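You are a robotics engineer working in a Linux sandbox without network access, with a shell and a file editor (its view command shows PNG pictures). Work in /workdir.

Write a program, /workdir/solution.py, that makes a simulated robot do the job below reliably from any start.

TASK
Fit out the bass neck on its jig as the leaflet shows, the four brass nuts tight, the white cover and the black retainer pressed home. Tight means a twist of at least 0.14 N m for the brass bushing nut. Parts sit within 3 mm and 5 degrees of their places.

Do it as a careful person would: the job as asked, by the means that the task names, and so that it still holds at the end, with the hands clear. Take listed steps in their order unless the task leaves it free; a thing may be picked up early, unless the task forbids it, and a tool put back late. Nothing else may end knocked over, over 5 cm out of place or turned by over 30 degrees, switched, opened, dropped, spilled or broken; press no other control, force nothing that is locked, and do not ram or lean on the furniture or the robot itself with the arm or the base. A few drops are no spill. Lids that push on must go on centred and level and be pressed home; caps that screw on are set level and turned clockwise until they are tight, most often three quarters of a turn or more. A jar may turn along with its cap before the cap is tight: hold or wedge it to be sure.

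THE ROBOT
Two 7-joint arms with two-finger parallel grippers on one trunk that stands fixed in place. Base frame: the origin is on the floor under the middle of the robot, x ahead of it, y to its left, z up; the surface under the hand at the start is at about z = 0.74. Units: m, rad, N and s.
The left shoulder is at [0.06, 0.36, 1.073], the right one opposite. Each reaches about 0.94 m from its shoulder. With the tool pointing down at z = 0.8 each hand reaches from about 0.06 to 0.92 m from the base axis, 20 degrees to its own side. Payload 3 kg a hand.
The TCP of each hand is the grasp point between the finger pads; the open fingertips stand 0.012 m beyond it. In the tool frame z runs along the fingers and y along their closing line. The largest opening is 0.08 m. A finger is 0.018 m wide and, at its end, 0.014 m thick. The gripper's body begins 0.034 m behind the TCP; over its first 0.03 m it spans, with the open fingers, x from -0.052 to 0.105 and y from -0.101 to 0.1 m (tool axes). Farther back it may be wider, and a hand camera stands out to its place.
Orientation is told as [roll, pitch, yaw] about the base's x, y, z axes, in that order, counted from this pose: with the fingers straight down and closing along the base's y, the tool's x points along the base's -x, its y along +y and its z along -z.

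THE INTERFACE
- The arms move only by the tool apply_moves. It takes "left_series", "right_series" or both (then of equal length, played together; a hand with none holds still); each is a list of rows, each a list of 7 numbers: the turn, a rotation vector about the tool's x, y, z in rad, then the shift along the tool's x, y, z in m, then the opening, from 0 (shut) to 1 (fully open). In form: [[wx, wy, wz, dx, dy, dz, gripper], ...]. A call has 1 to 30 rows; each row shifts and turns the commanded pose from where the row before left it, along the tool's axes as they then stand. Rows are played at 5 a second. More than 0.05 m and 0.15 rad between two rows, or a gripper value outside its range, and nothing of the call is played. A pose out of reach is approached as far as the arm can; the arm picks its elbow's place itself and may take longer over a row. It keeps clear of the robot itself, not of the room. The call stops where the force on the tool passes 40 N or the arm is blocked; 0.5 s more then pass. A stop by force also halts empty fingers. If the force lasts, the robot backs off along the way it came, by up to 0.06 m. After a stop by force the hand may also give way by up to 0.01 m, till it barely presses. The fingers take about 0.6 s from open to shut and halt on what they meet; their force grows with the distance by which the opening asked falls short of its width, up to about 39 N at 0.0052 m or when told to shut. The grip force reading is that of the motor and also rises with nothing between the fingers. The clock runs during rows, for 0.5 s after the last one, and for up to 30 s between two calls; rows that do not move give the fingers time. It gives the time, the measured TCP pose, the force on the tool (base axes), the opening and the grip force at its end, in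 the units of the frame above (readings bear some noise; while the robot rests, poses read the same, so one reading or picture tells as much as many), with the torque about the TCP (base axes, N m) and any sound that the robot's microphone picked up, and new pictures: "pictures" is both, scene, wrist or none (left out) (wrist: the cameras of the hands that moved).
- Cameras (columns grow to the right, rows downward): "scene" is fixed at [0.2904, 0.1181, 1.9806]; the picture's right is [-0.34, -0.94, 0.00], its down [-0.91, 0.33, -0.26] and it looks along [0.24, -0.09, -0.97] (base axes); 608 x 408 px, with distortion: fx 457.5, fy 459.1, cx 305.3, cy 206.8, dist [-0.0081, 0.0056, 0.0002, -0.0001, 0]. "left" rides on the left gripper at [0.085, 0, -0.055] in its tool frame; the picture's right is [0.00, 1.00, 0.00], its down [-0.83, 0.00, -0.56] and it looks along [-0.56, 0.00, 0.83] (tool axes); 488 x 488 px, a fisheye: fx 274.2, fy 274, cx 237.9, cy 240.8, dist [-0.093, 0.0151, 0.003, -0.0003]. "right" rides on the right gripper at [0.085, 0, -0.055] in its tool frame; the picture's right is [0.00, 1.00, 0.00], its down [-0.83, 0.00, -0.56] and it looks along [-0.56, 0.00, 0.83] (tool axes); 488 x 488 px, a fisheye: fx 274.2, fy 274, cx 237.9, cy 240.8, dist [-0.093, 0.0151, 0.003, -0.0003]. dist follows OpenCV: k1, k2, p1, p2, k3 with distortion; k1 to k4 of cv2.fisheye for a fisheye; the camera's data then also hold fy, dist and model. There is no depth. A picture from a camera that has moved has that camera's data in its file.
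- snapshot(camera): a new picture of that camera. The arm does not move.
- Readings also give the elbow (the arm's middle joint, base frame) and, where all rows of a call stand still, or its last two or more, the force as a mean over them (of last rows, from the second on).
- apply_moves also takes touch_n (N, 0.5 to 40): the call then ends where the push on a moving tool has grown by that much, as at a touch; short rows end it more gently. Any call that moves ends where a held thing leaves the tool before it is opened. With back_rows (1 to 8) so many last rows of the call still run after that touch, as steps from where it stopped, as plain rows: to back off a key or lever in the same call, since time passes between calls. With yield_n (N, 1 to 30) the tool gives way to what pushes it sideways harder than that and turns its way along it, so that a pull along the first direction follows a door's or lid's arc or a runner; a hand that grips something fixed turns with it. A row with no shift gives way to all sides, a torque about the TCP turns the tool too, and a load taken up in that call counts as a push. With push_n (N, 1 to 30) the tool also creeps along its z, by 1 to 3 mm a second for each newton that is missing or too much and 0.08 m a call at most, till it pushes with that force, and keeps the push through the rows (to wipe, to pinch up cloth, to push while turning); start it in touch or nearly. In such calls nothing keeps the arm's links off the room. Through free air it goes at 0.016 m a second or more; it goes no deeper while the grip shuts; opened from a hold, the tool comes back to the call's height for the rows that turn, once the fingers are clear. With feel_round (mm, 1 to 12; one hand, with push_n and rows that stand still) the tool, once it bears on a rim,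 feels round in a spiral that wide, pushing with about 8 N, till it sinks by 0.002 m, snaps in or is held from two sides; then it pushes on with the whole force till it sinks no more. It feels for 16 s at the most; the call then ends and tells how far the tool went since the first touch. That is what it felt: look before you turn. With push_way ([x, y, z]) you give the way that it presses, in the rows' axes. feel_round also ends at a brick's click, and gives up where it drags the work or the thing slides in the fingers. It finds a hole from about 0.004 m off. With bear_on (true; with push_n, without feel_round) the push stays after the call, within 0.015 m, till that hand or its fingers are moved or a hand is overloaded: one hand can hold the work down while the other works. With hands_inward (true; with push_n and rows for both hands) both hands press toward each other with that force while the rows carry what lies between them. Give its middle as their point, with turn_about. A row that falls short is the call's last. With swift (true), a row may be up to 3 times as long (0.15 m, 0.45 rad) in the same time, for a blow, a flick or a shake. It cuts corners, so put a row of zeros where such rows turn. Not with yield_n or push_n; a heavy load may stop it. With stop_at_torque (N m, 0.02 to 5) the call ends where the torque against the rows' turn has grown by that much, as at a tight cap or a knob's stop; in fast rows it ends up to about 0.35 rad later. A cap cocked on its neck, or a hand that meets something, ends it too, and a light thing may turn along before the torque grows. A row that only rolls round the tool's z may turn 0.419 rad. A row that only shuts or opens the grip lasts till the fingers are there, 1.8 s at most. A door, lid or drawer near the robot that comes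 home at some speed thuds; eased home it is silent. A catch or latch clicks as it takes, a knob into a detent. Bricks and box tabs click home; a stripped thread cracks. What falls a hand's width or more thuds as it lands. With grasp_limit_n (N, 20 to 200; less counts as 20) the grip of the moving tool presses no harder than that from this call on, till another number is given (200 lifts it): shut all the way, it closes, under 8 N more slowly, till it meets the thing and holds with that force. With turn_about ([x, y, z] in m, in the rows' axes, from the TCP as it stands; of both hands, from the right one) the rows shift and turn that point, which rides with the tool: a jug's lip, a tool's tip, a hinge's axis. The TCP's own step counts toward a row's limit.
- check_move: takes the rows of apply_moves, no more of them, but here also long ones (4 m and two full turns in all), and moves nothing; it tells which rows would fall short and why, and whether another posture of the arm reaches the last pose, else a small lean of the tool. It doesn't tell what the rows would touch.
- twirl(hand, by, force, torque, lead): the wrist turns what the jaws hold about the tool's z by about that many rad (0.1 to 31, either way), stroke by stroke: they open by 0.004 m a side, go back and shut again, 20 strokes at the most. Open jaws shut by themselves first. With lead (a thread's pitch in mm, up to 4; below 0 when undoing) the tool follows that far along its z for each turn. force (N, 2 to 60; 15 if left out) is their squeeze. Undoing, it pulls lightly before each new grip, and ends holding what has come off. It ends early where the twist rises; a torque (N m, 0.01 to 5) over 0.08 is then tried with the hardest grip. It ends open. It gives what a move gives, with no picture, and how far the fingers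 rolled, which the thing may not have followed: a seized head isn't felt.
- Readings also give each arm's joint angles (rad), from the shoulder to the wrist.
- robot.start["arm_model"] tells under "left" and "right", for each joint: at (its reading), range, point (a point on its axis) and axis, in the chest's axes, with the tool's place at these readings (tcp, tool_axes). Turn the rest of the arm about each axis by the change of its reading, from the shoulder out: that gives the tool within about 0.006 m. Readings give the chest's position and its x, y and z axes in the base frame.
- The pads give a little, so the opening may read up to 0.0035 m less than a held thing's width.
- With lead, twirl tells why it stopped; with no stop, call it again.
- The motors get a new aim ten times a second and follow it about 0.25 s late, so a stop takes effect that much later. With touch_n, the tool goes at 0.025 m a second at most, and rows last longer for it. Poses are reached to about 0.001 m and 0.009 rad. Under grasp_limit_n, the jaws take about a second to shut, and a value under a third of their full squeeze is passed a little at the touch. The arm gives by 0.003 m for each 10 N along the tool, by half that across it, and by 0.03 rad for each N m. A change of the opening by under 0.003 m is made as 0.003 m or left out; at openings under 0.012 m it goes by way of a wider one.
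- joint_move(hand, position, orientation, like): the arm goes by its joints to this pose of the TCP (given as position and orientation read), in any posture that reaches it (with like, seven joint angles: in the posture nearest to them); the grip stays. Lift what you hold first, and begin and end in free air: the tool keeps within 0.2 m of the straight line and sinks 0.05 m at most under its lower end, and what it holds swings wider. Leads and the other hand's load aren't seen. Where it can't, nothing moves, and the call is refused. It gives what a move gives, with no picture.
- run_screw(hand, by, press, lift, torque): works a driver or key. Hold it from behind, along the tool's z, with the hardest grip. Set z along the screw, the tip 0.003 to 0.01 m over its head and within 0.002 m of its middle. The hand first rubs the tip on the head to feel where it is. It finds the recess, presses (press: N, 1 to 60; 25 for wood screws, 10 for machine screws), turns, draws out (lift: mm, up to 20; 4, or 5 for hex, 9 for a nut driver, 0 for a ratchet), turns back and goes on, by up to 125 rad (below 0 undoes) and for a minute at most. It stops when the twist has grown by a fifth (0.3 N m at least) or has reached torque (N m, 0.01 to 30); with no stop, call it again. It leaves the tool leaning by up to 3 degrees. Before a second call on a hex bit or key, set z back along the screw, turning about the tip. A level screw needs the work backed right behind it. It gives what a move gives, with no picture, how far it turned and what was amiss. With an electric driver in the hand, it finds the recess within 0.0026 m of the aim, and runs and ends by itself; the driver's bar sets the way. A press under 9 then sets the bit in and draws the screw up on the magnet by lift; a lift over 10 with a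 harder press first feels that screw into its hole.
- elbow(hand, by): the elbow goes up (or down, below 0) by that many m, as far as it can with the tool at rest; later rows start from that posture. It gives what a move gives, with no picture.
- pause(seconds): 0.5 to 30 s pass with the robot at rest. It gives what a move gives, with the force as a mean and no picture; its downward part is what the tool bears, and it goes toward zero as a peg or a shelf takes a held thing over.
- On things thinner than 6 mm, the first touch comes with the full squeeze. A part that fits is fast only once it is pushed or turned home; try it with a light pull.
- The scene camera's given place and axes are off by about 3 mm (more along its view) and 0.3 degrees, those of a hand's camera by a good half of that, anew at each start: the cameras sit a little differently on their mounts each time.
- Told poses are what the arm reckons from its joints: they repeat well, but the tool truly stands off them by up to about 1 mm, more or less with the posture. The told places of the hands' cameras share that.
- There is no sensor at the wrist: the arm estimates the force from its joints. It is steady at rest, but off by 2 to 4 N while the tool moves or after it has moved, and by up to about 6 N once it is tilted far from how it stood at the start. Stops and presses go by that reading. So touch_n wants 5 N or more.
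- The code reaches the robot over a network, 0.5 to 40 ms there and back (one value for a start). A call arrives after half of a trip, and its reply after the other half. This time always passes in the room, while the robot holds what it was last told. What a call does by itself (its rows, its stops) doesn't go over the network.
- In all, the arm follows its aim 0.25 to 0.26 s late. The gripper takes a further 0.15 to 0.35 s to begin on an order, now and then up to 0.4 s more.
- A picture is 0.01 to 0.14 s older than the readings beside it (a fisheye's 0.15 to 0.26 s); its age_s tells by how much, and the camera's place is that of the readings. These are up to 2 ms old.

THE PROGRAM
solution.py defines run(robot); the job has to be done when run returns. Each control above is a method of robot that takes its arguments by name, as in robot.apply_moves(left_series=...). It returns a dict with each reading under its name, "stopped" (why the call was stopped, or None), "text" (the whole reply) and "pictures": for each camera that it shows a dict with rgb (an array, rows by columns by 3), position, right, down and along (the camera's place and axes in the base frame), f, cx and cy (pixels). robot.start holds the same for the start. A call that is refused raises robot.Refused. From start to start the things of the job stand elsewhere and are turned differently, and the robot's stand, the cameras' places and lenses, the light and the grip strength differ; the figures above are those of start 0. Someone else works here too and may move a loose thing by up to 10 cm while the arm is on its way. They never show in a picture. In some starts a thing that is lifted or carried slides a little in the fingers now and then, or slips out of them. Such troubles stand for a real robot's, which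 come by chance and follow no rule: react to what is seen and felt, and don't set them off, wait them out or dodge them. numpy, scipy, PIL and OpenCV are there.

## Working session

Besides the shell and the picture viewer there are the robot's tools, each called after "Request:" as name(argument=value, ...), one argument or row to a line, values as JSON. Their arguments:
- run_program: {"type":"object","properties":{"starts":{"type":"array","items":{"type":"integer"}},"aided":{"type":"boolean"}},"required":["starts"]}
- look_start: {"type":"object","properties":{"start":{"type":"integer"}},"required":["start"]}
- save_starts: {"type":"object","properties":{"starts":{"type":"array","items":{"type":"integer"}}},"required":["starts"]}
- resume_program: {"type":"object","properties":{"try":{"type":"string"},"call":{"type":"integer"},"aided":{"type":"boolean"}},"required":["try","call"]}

Start 0 reads:
t: 0.0
left_position: [0.4824, 0.0546, 1.0167]
left_orientation: [0.0, 0.0, 0.002]
left_force: [0.0, 0.0, 0.0]
left_torque: [0.0, 0.0, 0.0]
left_width: 0.08
left_grasp_force: 0.1
left_joint angles: [0.469, -0.016, 0.155, 2.236, 0.003, 0.922, 0.625]
left_elbow: [0.1221, 0.3141, 1.3899]
right_position: [0.5367, -0.3782, 1.0378]
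right_orientation: [0.0, 0.0, 0.0]
right_force: [0.0, 0.0, 0.0]
right_torque: [0.0, 0.0, 0.0]
right_width: 0.08
right_grasp_force: 0.2
right_joint angles: [-0.042, -0.171, 0.003, 2.354, 0.002, 0.958, -0.038]
right_elbow: [0.0881, -0.361, 1.398]
chest position: [-0.0001, 0.0002, 1.0731]
chest axes: [[1.0, 0.0004, 0.0], [-0.0004, 1.0, 0.0], [0.0, 0.0, 1.0]]
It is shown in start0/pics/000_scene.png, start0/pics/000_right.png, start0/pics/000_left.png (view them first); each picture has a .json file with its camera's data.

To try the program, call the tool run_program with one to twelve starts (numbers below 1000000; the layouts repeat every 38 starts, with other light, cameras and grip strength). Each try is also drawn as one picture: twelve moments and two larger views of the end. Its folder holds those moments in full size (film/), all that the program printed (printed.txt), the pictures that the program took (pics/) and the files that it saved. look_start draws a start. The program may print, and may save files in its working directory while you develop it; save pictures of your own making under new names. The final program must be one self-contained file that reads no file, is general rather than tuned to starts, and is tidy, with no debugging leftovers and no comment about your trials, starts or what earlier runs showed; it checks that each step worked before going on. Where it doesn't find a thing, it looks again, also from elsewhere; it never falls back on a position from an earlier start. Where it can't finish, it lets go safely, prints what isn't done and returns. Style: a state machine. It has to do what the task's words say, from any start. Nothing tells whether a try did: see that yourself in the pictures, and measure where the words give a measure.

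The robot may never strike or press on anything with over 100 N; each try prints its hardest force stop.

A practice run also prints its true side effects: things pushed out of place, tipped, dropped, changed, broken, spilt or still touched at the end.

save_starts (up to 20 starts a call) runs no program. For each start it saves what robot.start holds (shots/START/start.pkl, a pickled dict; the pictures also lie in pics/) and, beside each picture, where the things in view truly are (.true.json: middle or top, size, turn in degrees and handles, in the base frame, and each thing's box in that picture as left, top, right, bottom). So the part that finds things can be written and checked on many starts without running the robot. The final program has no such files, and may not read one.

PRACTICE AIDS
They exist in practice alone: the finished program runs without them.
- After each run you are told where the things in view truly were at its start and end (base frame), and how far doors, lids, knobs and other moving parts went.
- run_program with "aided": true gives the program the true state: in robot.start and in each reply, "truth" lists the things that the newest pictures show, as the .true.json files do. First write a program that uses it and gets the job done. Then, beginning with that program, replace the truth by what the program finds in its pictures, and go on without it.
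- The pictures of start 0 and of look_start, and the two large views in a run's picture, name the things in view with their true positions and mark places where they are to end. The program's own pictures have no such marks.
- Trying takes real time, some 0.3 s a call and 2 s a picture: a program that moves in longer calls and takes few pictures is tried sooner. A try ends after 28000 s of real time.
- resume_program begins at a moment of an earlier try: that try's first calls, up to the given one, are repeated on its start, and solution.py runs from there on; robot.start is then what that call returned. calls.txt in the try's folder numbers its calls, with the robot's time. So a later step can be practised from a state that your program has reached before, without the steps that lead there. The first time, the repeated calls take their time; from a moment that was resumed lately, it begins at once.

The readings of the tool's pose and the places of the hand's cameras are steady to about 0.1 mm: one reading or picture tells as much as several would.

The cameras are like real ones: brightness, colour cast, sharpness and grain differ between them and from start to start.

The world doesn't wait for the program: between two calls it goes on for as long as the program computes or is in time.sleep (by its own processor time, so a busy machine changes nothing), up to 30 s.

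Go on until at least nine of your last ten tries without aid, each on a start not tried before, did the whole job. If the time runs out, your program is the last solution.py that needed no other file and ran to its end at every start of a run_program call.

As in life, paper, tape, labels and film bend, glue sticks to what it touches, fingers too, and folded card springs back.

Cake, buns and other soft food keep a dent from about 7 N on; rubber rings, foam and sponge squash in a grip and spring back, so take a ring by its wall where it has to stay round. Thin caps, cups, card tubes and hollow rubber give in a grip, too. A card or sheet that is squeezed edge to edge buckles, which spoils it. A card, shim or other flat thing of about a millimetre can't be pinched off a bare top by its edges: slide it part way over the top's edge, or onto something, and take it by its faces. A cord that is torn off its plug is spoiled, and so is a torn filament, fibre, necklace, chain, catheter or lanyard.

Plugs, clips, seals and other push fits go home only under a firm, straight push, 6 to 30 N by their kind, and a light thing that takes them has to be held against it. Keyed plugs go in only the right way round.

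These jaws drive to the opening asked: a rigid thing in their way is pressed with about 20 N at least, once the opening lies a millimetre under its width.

```bash
cd /workdir; ls -laR . | head -60; cat start0/pics/*.json | head -150; nproc; free -g; python3 --version
```

```text
.:
total 16
drwxr-xr-x  4 agent agent 4096 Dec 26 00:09 .
drwxr-xr-x 22 root  root  4096 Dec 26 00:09 ..
drwxr-xr-x  2 agent agent 4096 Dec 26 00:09 pics
drwxr-xr-x  3 agent agent 4096 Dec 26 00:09 start0

./pics:
total 8
drwxr-xr-x 2 agent agent 4096 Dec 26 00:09 .
drwxr-xr-x 4 agent agent 4096 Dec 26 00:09 ..

./start0:
total 12
drwxr-xr-x 3 agent agent 4096 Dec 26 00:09 .
drwxr-xr-x 4 agent agent 4096 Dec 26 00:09 ..
drwxr-xr-x 2 agent agent 4096 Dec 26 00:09 pics

./start0/pics:
total 932
drwxr-xr-x 2 agent agent   4096 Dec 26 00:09 .
drwxr-xr-x 3 agent agent   4096 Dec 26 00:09 ..
-rw-r--r-- 1 agent agent    270 Jan  1  1970 000_left.json
-rw-r--r-- 1 agent agent 308814 Jan  1  1970 000_left.png
-rw-r--r-- 1 agent agent    267 Jan  1  1970 000_right.json
-rw-r--r-- 1 agent agent 277263 Jan  1  1970 000_right.png
-rw-r--r-- 1 agent agent    275 Jan  1  1970 000_scene.json
-rw-r--r-- 1 agent agent 340872 Jan  1  1970 000_scene.png
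{"position": [0.3971, 0.0546, 1.0713], "right": [-0.001, 1.0, -0.0002], "down": [0.8269, 0.0009, 0.5624], "along": [0.5624, 0.0004, -0.8269], "f": 274.2, "cx": 237.9, "cy": 240.8, "fy": 274.0, "dist": [-0.093, 0.0151, 0.003, -0.0003], "model": "fisheye", "age_s": 0.177}{"position": [0.451, -0.3781, 1.0919], "right": [-0.0001, 1.0, -0.0001], "down": [0.8271, 0.0001, 0.562], "along": [0.562, -0.0, -0.8271], "f": 274.2, "cx": 237.9, "cy": 240.8, "fy": 274.0, "dist": [-0.093, 0.0151, 0.003, -0.0003], "model": "fisheye", "age_s": 0.216}{"position": [0.2904, 0.1181, 1.9806], "right": [-0.3413, -0.94, 0.0], "down": [-0.9083, 0.3298, -0.2575], "along": [0.242, -0.0879, -0.9663], "f": 457.5, "cx": 305.3, "cy": 206.8, "fy": 459.1, "dist": [-0.0081, 0.0056, 0.0002, -0.0001, 0], "model": "radial", "age_s": 0.078}2
               total        used        free      shared  buff/cache   available
Mem:               3           0           3           0           0           3
Swap:              0           0           0
Python 3.13.15
```

View /workdir/start0/pics/000_scene.png

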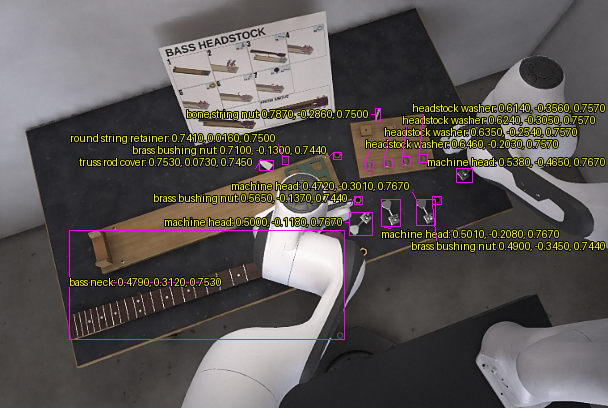

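View /workdir/start0/pics/000_right.png

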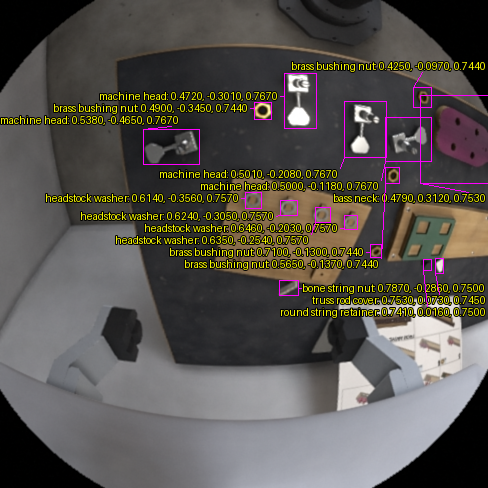

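View /workdir/start0/pics/000_left.png

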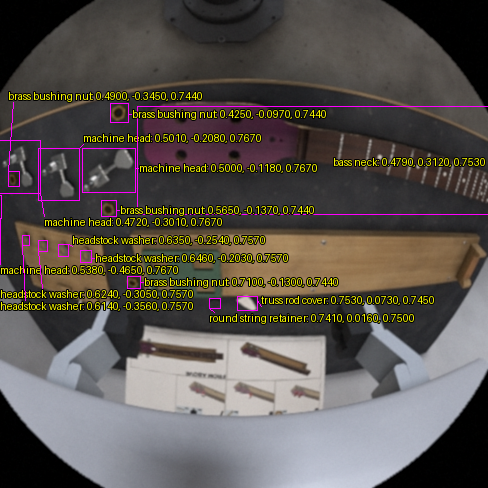

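Request:
save_starts(
  starts=[0,1,2,3,4,5,6,7,8,9,10,11,12,13,14,15,16,17,18,19],
)

```text
shots/0: start.pkl, pics/000_scene.true.json, pics/000_right.true.json, pics/000_left.true.json
shots/1: start.pkl, pics/000_scene.true.json, pics/000_right.true.json, pics/000_left.true.json
shots/2: start.pkl, pics/000_scene.true.json, pics/000_right.true.json, pics/000_left.true.json
shots/3: start.pkl, pics/000_scene.true.json, pics/000_right.true.json, pics/000_left.true.json
shots/4: start.pkl, pics/000_scene.true.json, pics/000_right.true.json, pics/000_left.true.json
shots/5: start.pkl, pics/000_scene.true.json, pics/000_right.true.json, pics/000_left.true.json
shots/6: start.pkl, pics/000_scene.true.json, pics/000_right.true.json, pics/000_left.true.json
shots/7: start.pkl, pics/000_scene.true.json, pics/000_right.true.json, pics/000_left.true.json
shots/8: start.pkl, pics/000_scene.true.json, pics/000_right.true.json, pics/000_left.true.json
shots/9: start.pkl, pics/000_scene.true.json, pics/000_right.true.json, pics/000_left.true.json
shots/10: start.pkl, pics/000_scene.true.json, pics/000_right.true.json, pics/000_left.true.json
shots/11: start.pkl, pics/000_scene.true.json, pics/000_right.true.json, pics/000_left.true.json
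shots/12: start.pkl, pics/000_scene.true.json, pics/000_right.true.json, pics/000_left.true.json
shots/13: start.pkl, pics/000_scene.true.json, pics/000_right.true.json, pics/000_left.true.json
shots/14: start.pkl, pics/000_scene.true.json, pics/000_right.true.json, pics/000_left.true.json
shots/15: start.pkl, pics/000_scene.true.json, pics/000_right.true.json, pics/000_left.true.json
shots/16: start.pkl, pics/000_scene.true.json, pics/000_right.true.json, pics/000_left.true.json
shots/17: start.pkl, pics/000_scene.true.json, pics/000_right.true.json, pics/000_left.true.json
shots/18: start.pkl, pics/000_scene.true.json, pics/000_right.true.json, pics/000_left.true.json
shots/19: start.pkl, pics/000_scene.true.json, pics/000_right.true.json, pics/000_left.true.json
```

Request:
look_start(
  start=1,
)

```text
t: 0.0
left_position: [0.5044, 0.1334, 1.0816]
left_orientation: [0.0, 0.0, 0.002]
left_force: [0.0, 0.0, 0.0]
left_torque: [0.0, 0.0, 0.0]
left_width: 0.0801
left_grasp_force: 0.0
left_joint angles: [0.372, -0.152, 0.098, 2.215, 0.016, 1.077, 0.461]
left_elbow: [0.088, 0.3399, 1.3981]
right_position: [0.4616, -0.3085, 1.1042]
right_orientation: [0.0, 0.0, 0.002]
right_force: [0.0, 0.0, 0.0]
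right_torque: [0.0, 0.0, 0.0]
right_width: 0.0801
right_grasp_force: 0.1
right_joint angles: [0.033, -0.466, 0.086, 2.454, 0.04, 1.152, 0.093]
right_elbow: [-0.0078, -0.3551, 1.3919]
chest position: [0.0001, -0.0001, 1.073]
chest axes: [[1.0, 0.0004, 0.0], [-0.0004, 1.0, 0.0], [0.0, 0.0, 1.0]]
pictures: runs/002_start1/pics/000_scene.png, runs/002_start1/pics/000_right.png, runs/002_start1/pics/000_left.png
```

```bash
cd /workdir; ls shots/0 shots/0/pics; cat shots/0/pics/000_scene.true.json; python3 -c "
import pickle
d=pickle.load(open('shots/0/start.pkl','rb'))
for k,v in d.items():
    if k=='pictures':
        for c,p in v.items(): print(c,{a:(b.shape if hasattr(b,'shape') and b.size>10 else b) for a,b in p.items()})
    else: print(k,v)
"; pip list 2>/dev/null
```

```text
shots/0:
pics
start.pkl

shots/0/pics:
000_left.json
000_left.png
000_left.true.json
000_right.json
000_right.png
000_right.true.json
000_scene.json
000_scene.png
000_scene.true.json
{"time_s": 0.0, "things": [{"name": "machine head", "centre": [0.501, -0.208, 0.767], "size": [0.029, 0.07, 0.054], "yaw": -87.0, "tilt": 0, "foot_top_z": [0.74, 0.794], "box": [381, 199, 400, 226]}, {"name": "machine head", "centre": [0.472, -0.301, 0.767], "size": [0.029, 0.07, 0.054], "yaw": -86.0, "tilt": 0, "foot_top_z": [0.74, 0.794], "box": [416, 199, 435, 225]}, {"name": "machine head", "centre": [0.5, -0.118, 0.767], "size": [0.029, 0.07, 0.054], "yaw": 25.0, "tilt": 0, "foot_top_z": [0.74, 0.794], "box": [349, 212, 372, 235]}, {"name": "machine head", "centre": [0.538, -0.465, 0.767], "size": [0.029, 0.07, 0.054], "yaw": -166.0, "tilt": 0, "foot_top_z": [0.74, 0.794], "box": [456, 168, 472, 182]}, {"name": "bass neck", "centre": [0.479, 0.312, 0.753], "size": [0.747, 0.083, 0.026], "yaw": -92.0, "tilt": 0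, "foot_top_z": [0.74, 0.766], "box": [69, 230, 344, 339]}, {"name": "headstock washer", "centre": [0.646, -0.203, 0.757], "size": [0.023, 0.023, 0.002], "yaw": -102.0, "tilt": 0, "foot_top_z": [0.756, 0.758], "box": [365, 161, 373, 169]}, {"name": "headstock washer", "centre": [0.635, -0.254, 0.757], "size": [0.023, 0.023, 0.002], "yaw": -102.0, "tilt": 0, "foot_top_z": [0.756, 0.758], "box": [384, 159, 392, 167]}, {"name": "headstock washer", "centre": [0.624, -0.305, 0.757], "size": [0.023, 0.023, 0.002], "yaw": -102.0, "tilt": 0, "foot_top_z": [0.756, 0.758], "box": [402, 156, 410, 165]}, {"name": "headstock washer", "centre": [0.614, -0.356, 0.757], "size": [0.023, 0.023, 0.002], "yaw": -102.0, "tilt": 0, "foot_top_z": [0.756, 0.758], "box": [419, 154, 427, 162]}, {"name": "bone string nut", "centre": [0.787, -0.286, 0.75], "size": [0.005, 0.04, 0.012], "yaw": -128.0, "tilt": 14, "foot_top_z": [0.74, 0.76], "box": [375, 108, 380, 121]}, {"name": "brass bushing nut", "centre": [0.425, -0.097, 0.744], "size": [0.019, 0.022, 0.008], "yaw": 16.0, "tilt": 0, "foot_top_z": [0.74, 0.748]}, {"name": "brass bushing nut", "centre": [0.49, -0.345, 0.744], "size": [0.019, 0.022, 0.008], "yaw": -77.0, "tilt": 0, "foot_top_z": [0.74, 0.748], "box": [432, 196, 441, 204]}, {"name": "brass bushing nut", "centre": [0.565, -0.137, 0.744], "size": [0.019, 0.022, 0.008], "yaw": 156.0, "tilt": 0, "foot_top_z": [0.74, 0.748], "box": [354, 196, 362, 204]}, {"name": "brass bushing nut", "centre": [0.71, -0.13, 0.744], "size": [0.019, 0.022, 0.008], "yaw": 101.0, "tilt": 0, "foot_top_z": [0.74, 0.748], "box": [333, 152, 341, 159]}, {"name": "truss rod cover", "centre": [0.753, 0.073, 0.745], "size": [0.04, 0.021, 0.01], "yaw": 38.0, "tilt": 0, "foot_top_z": [0.74, 0.75], "box": [259, 160, 273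, 170]}, {"name": "round string retainer", "centre": [0.741, 0.016, 0.75], "size": [0.019, 0.019, 0.02], "yaw": -149.0, "tilt": 0, "foot_top_z": [0.74, 0.76], "box": [282, 156, 288, 164]}]}stopped None
text t: 0.0
left_position: [0.4824, 0.0546, 1.0167]
left_orientation: [0.0, 0.0, 0.002]
left_force: [0.0, 0.0, 0.0]
left_torque: [0.0, 0.0, 0.0]
left_width: 0.08
left_grasp_force: 0.1
left_joint angles: [0.469, -0.016, 0.155, 2.236, 0.003, 0.922, 0.625]
left_elbow: [0.1221, 0.3141, 1.3899]
right_position: [0.5367, -0.3782, 1.0378]
right_orientation: [0.0, 0.0, 0.0]
right_force: [0.0, 0.0, 0.0]
right_torque: [0.0, 0.0, 0.0]
right_width: 0.08
right_grasp_force: 0.2
right_joint angles: [-0.042, -0.171, 0.003, 2.354, 0.002, 0.958, -0.038]
right_elbow: [0.0881, -0.361, 1.398]
chest position: [-0.0001, 0.0002, 1.0731]
chest axes: [[1.0, 0.0004, 0.0], [-0.0004, 1.0, 0.0], [0.0, 0.0, 1.0]]
t 0.0
left_position [0.4824, 0.0546, 1.0167]
left_orientation [0.0, 0.0, 0.002]
left_force [0.0, 0.0, 0.0]
left_torque [0.0, 0.0, 0.0]
left_width 0.08
left_grasp_force 0.1
left_joint angles [0.469, -0.016, 0.155, 2.236, 0.003, 0.922, 0.625]
left_elbow [0.1221, 0.3141, 1.3899]
right_position [0.5367, -0.3782, 1.0378]
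right_orientation [0.0, 0.0, 0.0]
right_force [0.0, 0.0, 0.0]
right_torque [0.0, 0.0, 0.0]
right_width 0.08
right_grasp_force 0.2
right_joint angles [-0.042, -0.171, 0.003, 2.354, 0.002, 0.958, -0.038]
right_elbow [0.0881, -0.361, 1.398]
chest position [-0.0001, 0.0002, 1.0731]
chest axes [[1.0, 0.0004, 0.0], [-0.0004, 1.0, 0.0], [0.0, 0.0, 1.0]]
scene {'position': array([0.2904, 0.1181, 1.9806]), 'right': array([-0.3413, -0.94  ,  0.    ]), 'down': array([-0.9083,  0.3298, -0.2575]), 'along': array([ 0.242 , -0.0879, -0.9663]), 'f': 457.5, 'cx': 305.3, 'cy': 206.8, 'fy': 459.1, 'dist': array([-0.0081,  0.0056,  0.0002, -0.0001,  0.    ]), 'model': 'radial', 'age_s': 0.078, 'rgb': (408, 608, 3)}
right {'position': array([ 0.451 , -0.3781,  1.0919]), 'right': array([-1.e-04,  1.e+00, -1.e-04]), 'down': array([8.271e-01, 1.000e-04, 5.620e-01]), 'along': array([ 0.562 , -0.    , -0.8271]), 'f': 274.2, 'cx': 237.9, 'cy': 240.8, 'fy': 274.0, 'dist': array([-0.093 ,  0.0151,  0.003 , -0.0003]), 'model': 'fisheye', 'age_s': 0.216, 'rgb': (488, 488, 3)}
left {'position': array([0.3971, 0.0546, 1.0713]), 'right': array([-1.e-03,  1.e+00, -2.e-04]), 'down': array([0.8269, 0.0009, 0.5624]), 'along': array([ 5.624e-01,  4.000e-04, -8.269e-01]), 'f': 274.2, 'cx': 237.9, 'cy': 240.8, 'fy': 274.0, 'dist': array([-0.093 ,  0.0151,  0.003 , -0.0003]), 'model': 'fisheye', 'age_s': 0.177, 'rgb': (488, 488, 3)}
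arm_model {'left': {'at': [0.47019, -0.01606, 0.15586, 2.23646, 0.00297, 0.92084, 0.625], 'range': [[-2.86234, 2.86234], [-1.72788, 1.72788], [-2.86234, 2.86234], [0.10472, 3.03687], [-2.86234, 2.86234], [-0.57596, 3.12414], [-3.64774, 2.07694]], 'point': [[0.06, 0.36, 0.0], [0.06, 0.36, 0.0], [0.0555, 0.3623, 0.316], [0.1223, 0.314, 0.3173], [0.4108, 0.1059, 0.1507], [0.4108, 0.1059, 0.1507], [0.4822, 0.0545, 0.0437]], 'axis': [[0.0, 0.0, -1.0], [0.453, 0.8915, 0.0], [0.0144, -0.0073, -0.9999], [0.5859, 0.8104, 0.0025], [-0.6462, 0.4653, 0.605], [0.5844, 0.8114, 0.0001], [-0.0003, 0.0, 1.0]], 'slides': [False, False, False, False, False, False, False], 'tcp': [0.4822, 0.0545, -0.0563], 'tool_axes': [[-1.0, -0.0007, -0.0003], [-0.0007, 1.0, 0.0], [0.0003, 0.0, -1.0]]}, 'right': {'at': [-0.04189, -0.17069, 0.00349, 2.35497, 0.00105, 0.95766, -0.03875], 'range': [[-2.86234, 2.86234], [-1.72788, 1.72788], [-2.86234, 2.86234], [0.10472, 3.03687], [-2.86234, 2.86234], [-0.57596, 3.12414], [-3.64774, 2.07694]], 'point': [[0.06, -0.36, 0.0], [0.06, -0.36, 0.0], [0.0064, -0.3578, 0.3114], [0.0876, -0.3609, 0.3254], [0.4488, -0.3749, 0.1718], [0.4488, -0.3749, 0.1718], [0.5367, -0.3783, 0.0648]], 'axis': [[0.0, 0.0, 1.0], [0.0419, 0.9991, 0.0], [-0.1697, 0.0071, 0.9855], [0.0385, 0.9993, -0.0006], [0.817, -0.0318, -0.5757], [0.039, 0.9992, 0.0002], [-0.0003, 0.0002, -1.0]], 'slides': [False, False, False, False, False, False, False], 'tcp': [0.5367, -0.3782, -0.0352], 'tool_axes': [[-1.0, 0.0003, 0.0003], [0.0003, 1.0, 0.0002], [-0.0003, 0.0002, -1.0]]}}
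```

View /workdir/runs/002_start1/pics/000_scene.png

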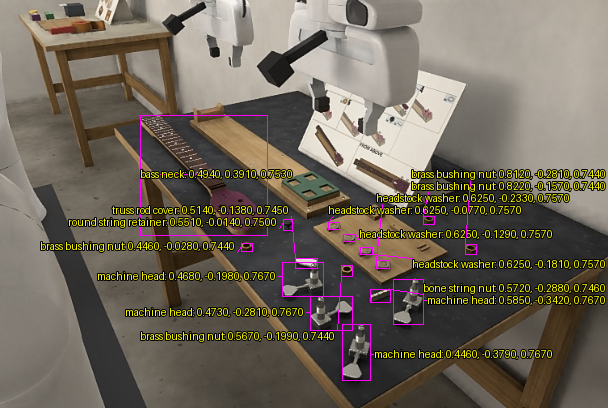

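```bash
cd /workdir; mkdir -p dev view; cat > dev/mont.py <<'E'
import pickle,sys,cv2,numpy as np
def load(s): return pickle.load(open(f'/workdir/shots/{s}/start.pkl','rb'))
for name,rng in (('a',range(0,9)),('b',range(9,18))):
    ims=[load(s)['pictures']['scene']['rgb'] for s in rng]
    ims=[cv2.resize(i,(608,408)) for i in ims]
    M=np.vstack([np.hstack(ims[i*3:i*3+3]) for i in range(3)])
    cv2.imwrite(f'/workdir/view/scene_{name}.png',M[...,::-1])
for s in range(20):
    d=load(s); p=d['pictures']
    print(s,p['scene']['rgb'].shape,p['scene']['position'],p['scene']['f'],p['scene']['model'],p['left']['rgb'].shape,p['left']['f'],p['left'].get('model'),p['right']['rgb'].shape,p['right']['f'],d['left_position'],d['right_position'],d['chest position'], np.round(p['left']['position']-d['left_position'],3),p['left']['along'])
E
python3 dev/mont.py; python3 -c "import numpy,scipy,cv2,PIL;print(numpy.__version__,scipy.__version__,cv2.__version__,PIL.__version__)"; python3 -c "import torch" ; python3 -c "import sklearn"; python3 -c "import matplotlib"; which gcc g++
```

```text
0 (408, 608, 3) [0.2904 0.1181 1.9806] 457.5 radial (488, 488, 3) 274.2 fisheye (488, 488, 3) 274.2 [0.4824, 0.0546, 1.0167] [0.5367, -0.3782, 1.0378] [-0.0001, 0.0002, 1.0731] [-0.085  0.     0.055] [ 5.624e-01  4.000e-04 -8.269e-01]
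1 (408, 608, 3) [ 0.1134 -0.7609  1.3083] 484.3 radial (488, 488, 3) 274.2 fisheye (488, 488, 3) 274.2 [0.5044, 0.1334, 1.0816] [0.4616, -0.3085, 1.1042] [0.0001, -0.0001, 1.073] [-0.085 -0.     0.055] [ 5.630e-01 -6.000e-04 -8.264e-01]
2 (408, 608, 3) [ 0.0389 -0.8097  1.3065] 438.5 radial (488, 488, 3) 274.2 fisheye (488, 488, 3) 274.2 [0.4071, 0.0531, 1.0809] [0.4683, -0.4314, 1.0757] [-0.0001, 0.0, 1.073] [-0.085  0.     0.055] [ 5.621e-01  2.000e-04 -8.270e-01]
3 (408, 608, 3) [ 0.2802 -0.3071  1.9177] 465.0 radial (488, 488, 3) 274.2 fisheye (488, 488, 3) 274.2 [0.4815, -0.0595, 1.0068] [0.3725, -0.4844, 1.0458] [0.0, -0.0, 1.0729] [-0.085 -0.     0.055] [ 5.620e-01  4.000e-04 -8.272e-01]
4 (408, 608, 3) [-0.0042 -0.7998  1.3688] 466.5 radial (488, 488, 3) 274.2 fisheye (488, 488, 3) 274.2 [0.6013, -0.0131, 1.1026] [0.4241, -0.4865, 1.0841] [0.0, 0.0002, 1.0729] [-0.085  0.     0.055] [ 0.5636  0.     -0.8261]
5 (408, 608, 3) [ 0.1083 -0.0209  1.9252] 482.6 radial (488, 488, 3) 274.2 fisheye (488, 488, 3) 274.2 [0.6577, 0.1765, 1.0822] [0.5139, -0.4476, 1.0731] [-0.0001, -0.0, 1.0731] [-0.085 -0.001  0.055] [ 5.628e-01 -7.000e-04 -8.266e-01]
6 (408, 608, 3) [ 0.1402 -0.1876  1.9416] 496.3 radial (488, 488, 3) 274.2 fisheye (488, 488, 3) 274.2 [0.628, -0.0115, 1.0904] [0.4112, -0.4887, 1.0845] [-0.0002, -0.0, 1.073] [-0.085  0.     0.055] [ 0.5611 -0.0014 -0.8277]
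7 (408, 608, 3) [ 0.4106 -0.7252  1.6128] 371.9 radial (488, 488, 3) 274.2 fisheye (488, 488, 3) 274.2 [0.6224, -0.0009, 1.0929] [0.3942, -0.3428, 1.0053] [-0.0001, -0.0001, 1.0729] [-0.085  0.     0.055] [ 5.625e-01  5.000e-04 -8.269e-01]
8 (408, 608, 3) [0.1549 0.0074 1.9291] 499.9 radial (488, 488, 3) 274.2 fisheye (488, 488, 3) 274.2 [0.5537, -0.0111, 1.0154] [0.532, -0.4407, 1.0221] [-0.0001, -0.0001, 1.073] [-0.085  0.     0.055] [ 0.5633  0.0012 -0.8262]
9 (408, 608, 3) [ 0.0446 -1.2073  1.2817] 542.1 radial (488, 488, 3) 274.2 fisheye (488, 488, 3) 274.2 [0.4054, 0.0648, 1.1028] [0.5835, -0.3378, 1.0116] [0.0, 0.0, 1.073] [-0.085  0.     0.055] [ 5.616e-01  3.000e-04 -8.274e-01]
10 (408, 608, 3) [0.3601 0.0184 1.9323] 459.4 radial (488, 488, 3) 274.2 fisheye (488, 488, 3) 274.2 [0.5078, 0.1424, 1.1014] [0.4962, -0.2711, 1.0241] [-0.0001, -0.0001, 1.0732] [-0.085  0.     0.055] [ 0.5624 -0.0017 -0.8269]
11 (408, 608, 3) [0.2665 0.1738 1.9566] 503.0 radial (488, 488, 3) 274.2 fisheye (488, 488, 3) 274.2 [0.5297, 0.1247, 1.0361] [0.5554, -0.3491, 1.0534] [0.0001, 0.0, 1.073] [-0.085 -0.     0.055] [ 0.5629  0.0019 -0.8265]
12 (408, 608, 3) [-0.0087 -0.7859  1.1199] 542.1 radial (488, 488, 3) 274.2 fisheye (488, 488, 3) 274.2 [0.4837, 0.0391, 1.0432] [0.5453, -0.4192, 1.0264] [0.0001, 0.0001, 1.0731] [-0.085 -0.     0.055] [ 5.621e-01  1.000e-04 -8.271e-01]
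13 (408, 608, 3) [0.0717 0.0151 1.9266] 523.1 radial (488, 488, 3) 274.2 fisheye (488, 488, 3) 274.2 [0.4085, 0.0395, 1.0759] [0.5313, -0.3958, 1.0976] [0.0, 0.0, 1.0731] [-0.085  0.     0.055] [ 0.5616  0.0014 -0.8275]
14 (408, 608, 3) [ 0.0831 -0.7774  1.334 ] 503.9 radial (488, 488, 3) 274.2 fisheye (488, 488, 3) 274.2 [0.4794, 0.0695, 0.9994] [0.521, -0.3809, 1.0139] [-0.0002, -0.0001, 1.073] [-0.085  0.     0.055] [ 5.606e-01 -4.000e-04 -8.282e-01]
15 (408, 608, 3) [ 0.1966 -0.7989  1.1176] 534.7 radial (488, 488, 3) 274.2 fisheye (488, 488, 3) 274.2 [0.5564, 0.2247, 1.0802] [0.5119, -0.2504, 1.0915] [-0.0001, 0.0, 1.0729] [-0.085  0.     0.055] [ 5.651e-01 -1.000e-04 -8.250e-01]
16 (408, 608, 3) [ 0.3648 -0.9025  1.0886] 432.4 radial (488, 488, 3) 274.2 fisheye (488, 488, 3) 274.2 [0.6512, 0.1293, 1.0135] [0.5477, -0.2427, 1.0028] [-0.0002, 0.0, 1.0729] [-0.085 -0.     0.055] [ 0.5623  0.0009 -0.8269]
17 (408, 608, 3) [ 0.0787 -0.8642  1.1897] 475.3 radial (488, 488, 3) 274.2 fisheye (488, 488, 3) 274.2 [0.4078, 0.0414, 1.1062] [0.4998, -0.4381, 1.0651] [0.0, -0.0001, 1.073] [-0.085 -0.     0.055] [ 5.630e-01  8.000e-04 -8.265e-01]
18 (408, 608, 3) [ 0.1579 -0.7798  1.1043] 542.1 radial (488, 488, 3) 274.2 fisheye (488, 488, 3) 274.2 [0.5269, 0.1282, 1.0346] [0.5046, -0.3535, 1.0451] [0.0, -0.0001, 1.0732] [-0.085 -0.     0.055] [ 0.5627  0.0009 -0.8266]
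19 (408, 608, 3) [-0.0998 -0.5983  1.281 ] 542.1 radial (488, 488, 3) 274.2 fisheye (488, 488, 3) 274.2 [0.4843, 0.0172, 1.0782] [0.4425, -0.4441, 1.1052] [0.0, -0.0, 1.0729] [-0.085  0.     0.055] [ 0.5619 -0.0013 -0.8273]
2.3.5 1.16.1 4.12.0 12.3.0Traceback (most recent call last):
  File "<string>", line 1, in <module>
    import torch
ModuleNotFoundError: No module named 'torch'
Traceback (most recent call last):
  File "<string>", line 1, in <module>
    import sklearn
ModuleNotFoundError: No module named 'sklearn'
Traceback (most recent call last):
  File "<string>", line 1, in <module>
    import matplotlib
ModuleNotFoundError: No module named 'matplotlib'
which: no gcc in (/usr/local/sbin:/usr/local/bin:/usr/sbin:/usr/bin:/sbin:/bin)
which: no g++ in (/usr/local/sbin:/usr/local/bin:/usr/sbin:/usr/bin:/sbin:/bin)
```

View /workdir/view/scene_a.png

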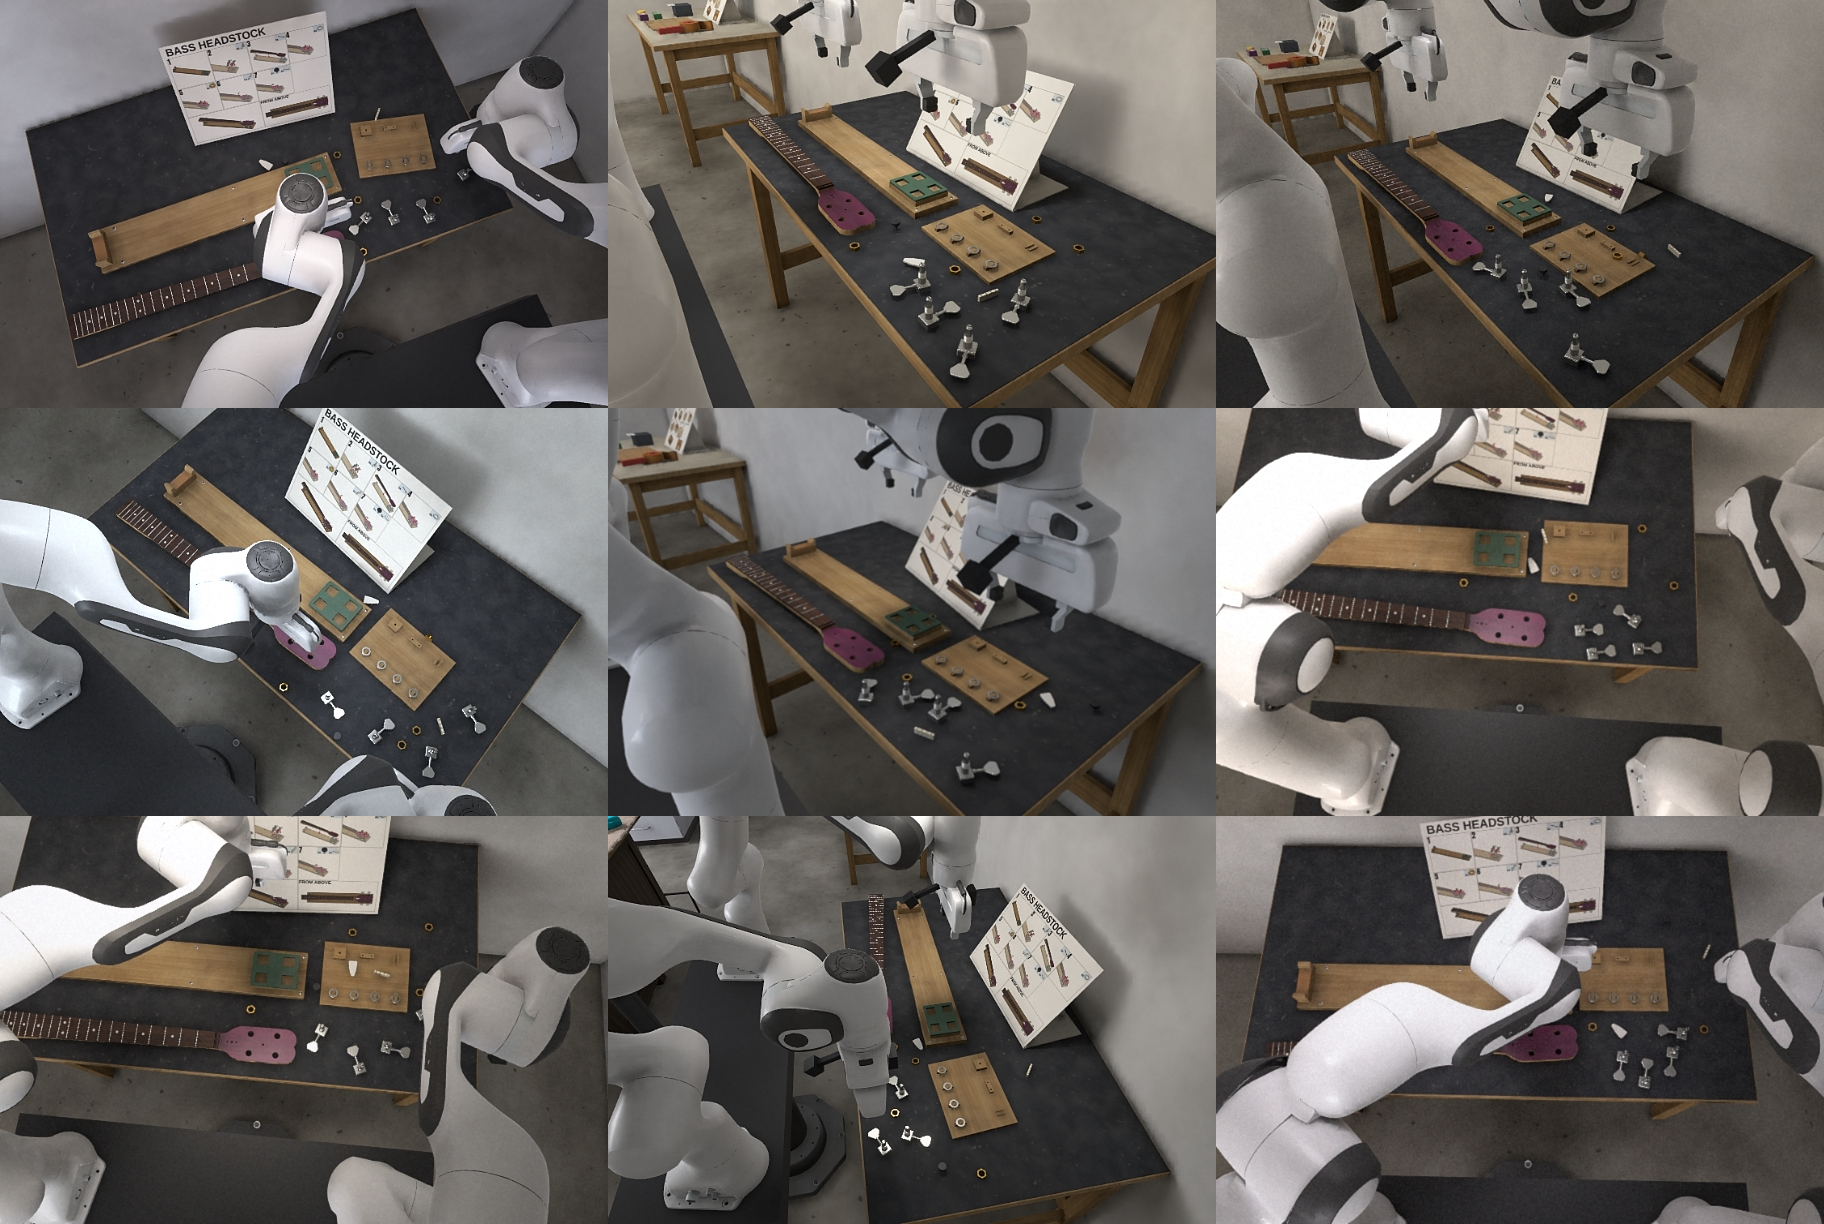

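Request:
save_starts(
  starts=[20,21,22,23,24,25,26,27,28,29,30,31,32,33,34,35,36,37,38,39],
)

```text
shots/20: start.pkl, pics/000_scene.true.json, pics/000_right.true.json, pics/000_left.true.json
shots/21: start.pkl, pics/000_scene.true.json, pics/000_right.true.json, pics/000_left.true.json
shots/22: start.pkl, pics/000_scene.true.json, pics/000_right.true.json, pics/000_left.true.json
shots/23: start.pkl, pics/000_scene.true.json, pics/000_right.true.json, pics/000_left.true.json
shots/24: start.pkl, pics/000_scene.true.json, pics/000_right.true.json, pics/000_left.true.json
shots/25: start.pkl, pics/000_scene.true.json, pics/000_right.true.json, pics/000_left.true.json
shots/26: start.pkl, pics/000_scene.true.json, pics/000_right.true.json, pics/000_left.true.json
shots/27: start.pkl, pics/000_scene.true.json, pics/000_right.true.json, pics/000_left.true.json
shots/28: start.pkl, pics/000_scene.true.json, pics/000_right.true.json, pics/000_left.true.json
shots/29: start.pkl, pics/000_scene.true.json, pics/000_right.true.json, pics/000_left.true.json
shots/30: start.pkl, pics/000_scene.true.json, pics/000_right.true.json, pics/000_left.true.json
shots/31: start.pkl, pics/000_scene.true.json, pics/000_right.true.json, pics/000_left.true.json
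shots/32: start.pkl, pics/000_scene.true.json, pics/000_right.true.json, pics/000_left.true.json
shots/33: start.pkl, pics/000_scene.true.json, pics/000_right.true.json, pics/000_left.true.json
shots/34: start.pkl, pics/000_scene.true.json, pics/000_right.true.json, pics/000_left.true.json
shots/35: start.pkl, pics/000_scene.true.json, pics/000_right.true.json, pics/000_left.true.json
shots/36: start.pkl, pics/000_scene.true.json, pics/000_right.true.json, pics/000_left.true.json
shots/37: start.pkl, pics/000_scene.true.json, pics/000_right.true.json, pics/000_left.true.json
shots/38: start.pkl, pics/000_scene.true.json, pics/000_right.true.json, pics/000_left.true.json
shots/39: start.pkl, pics/000_scene.true.json, pics/000_right.true.json, pics/000_left.true.json
```

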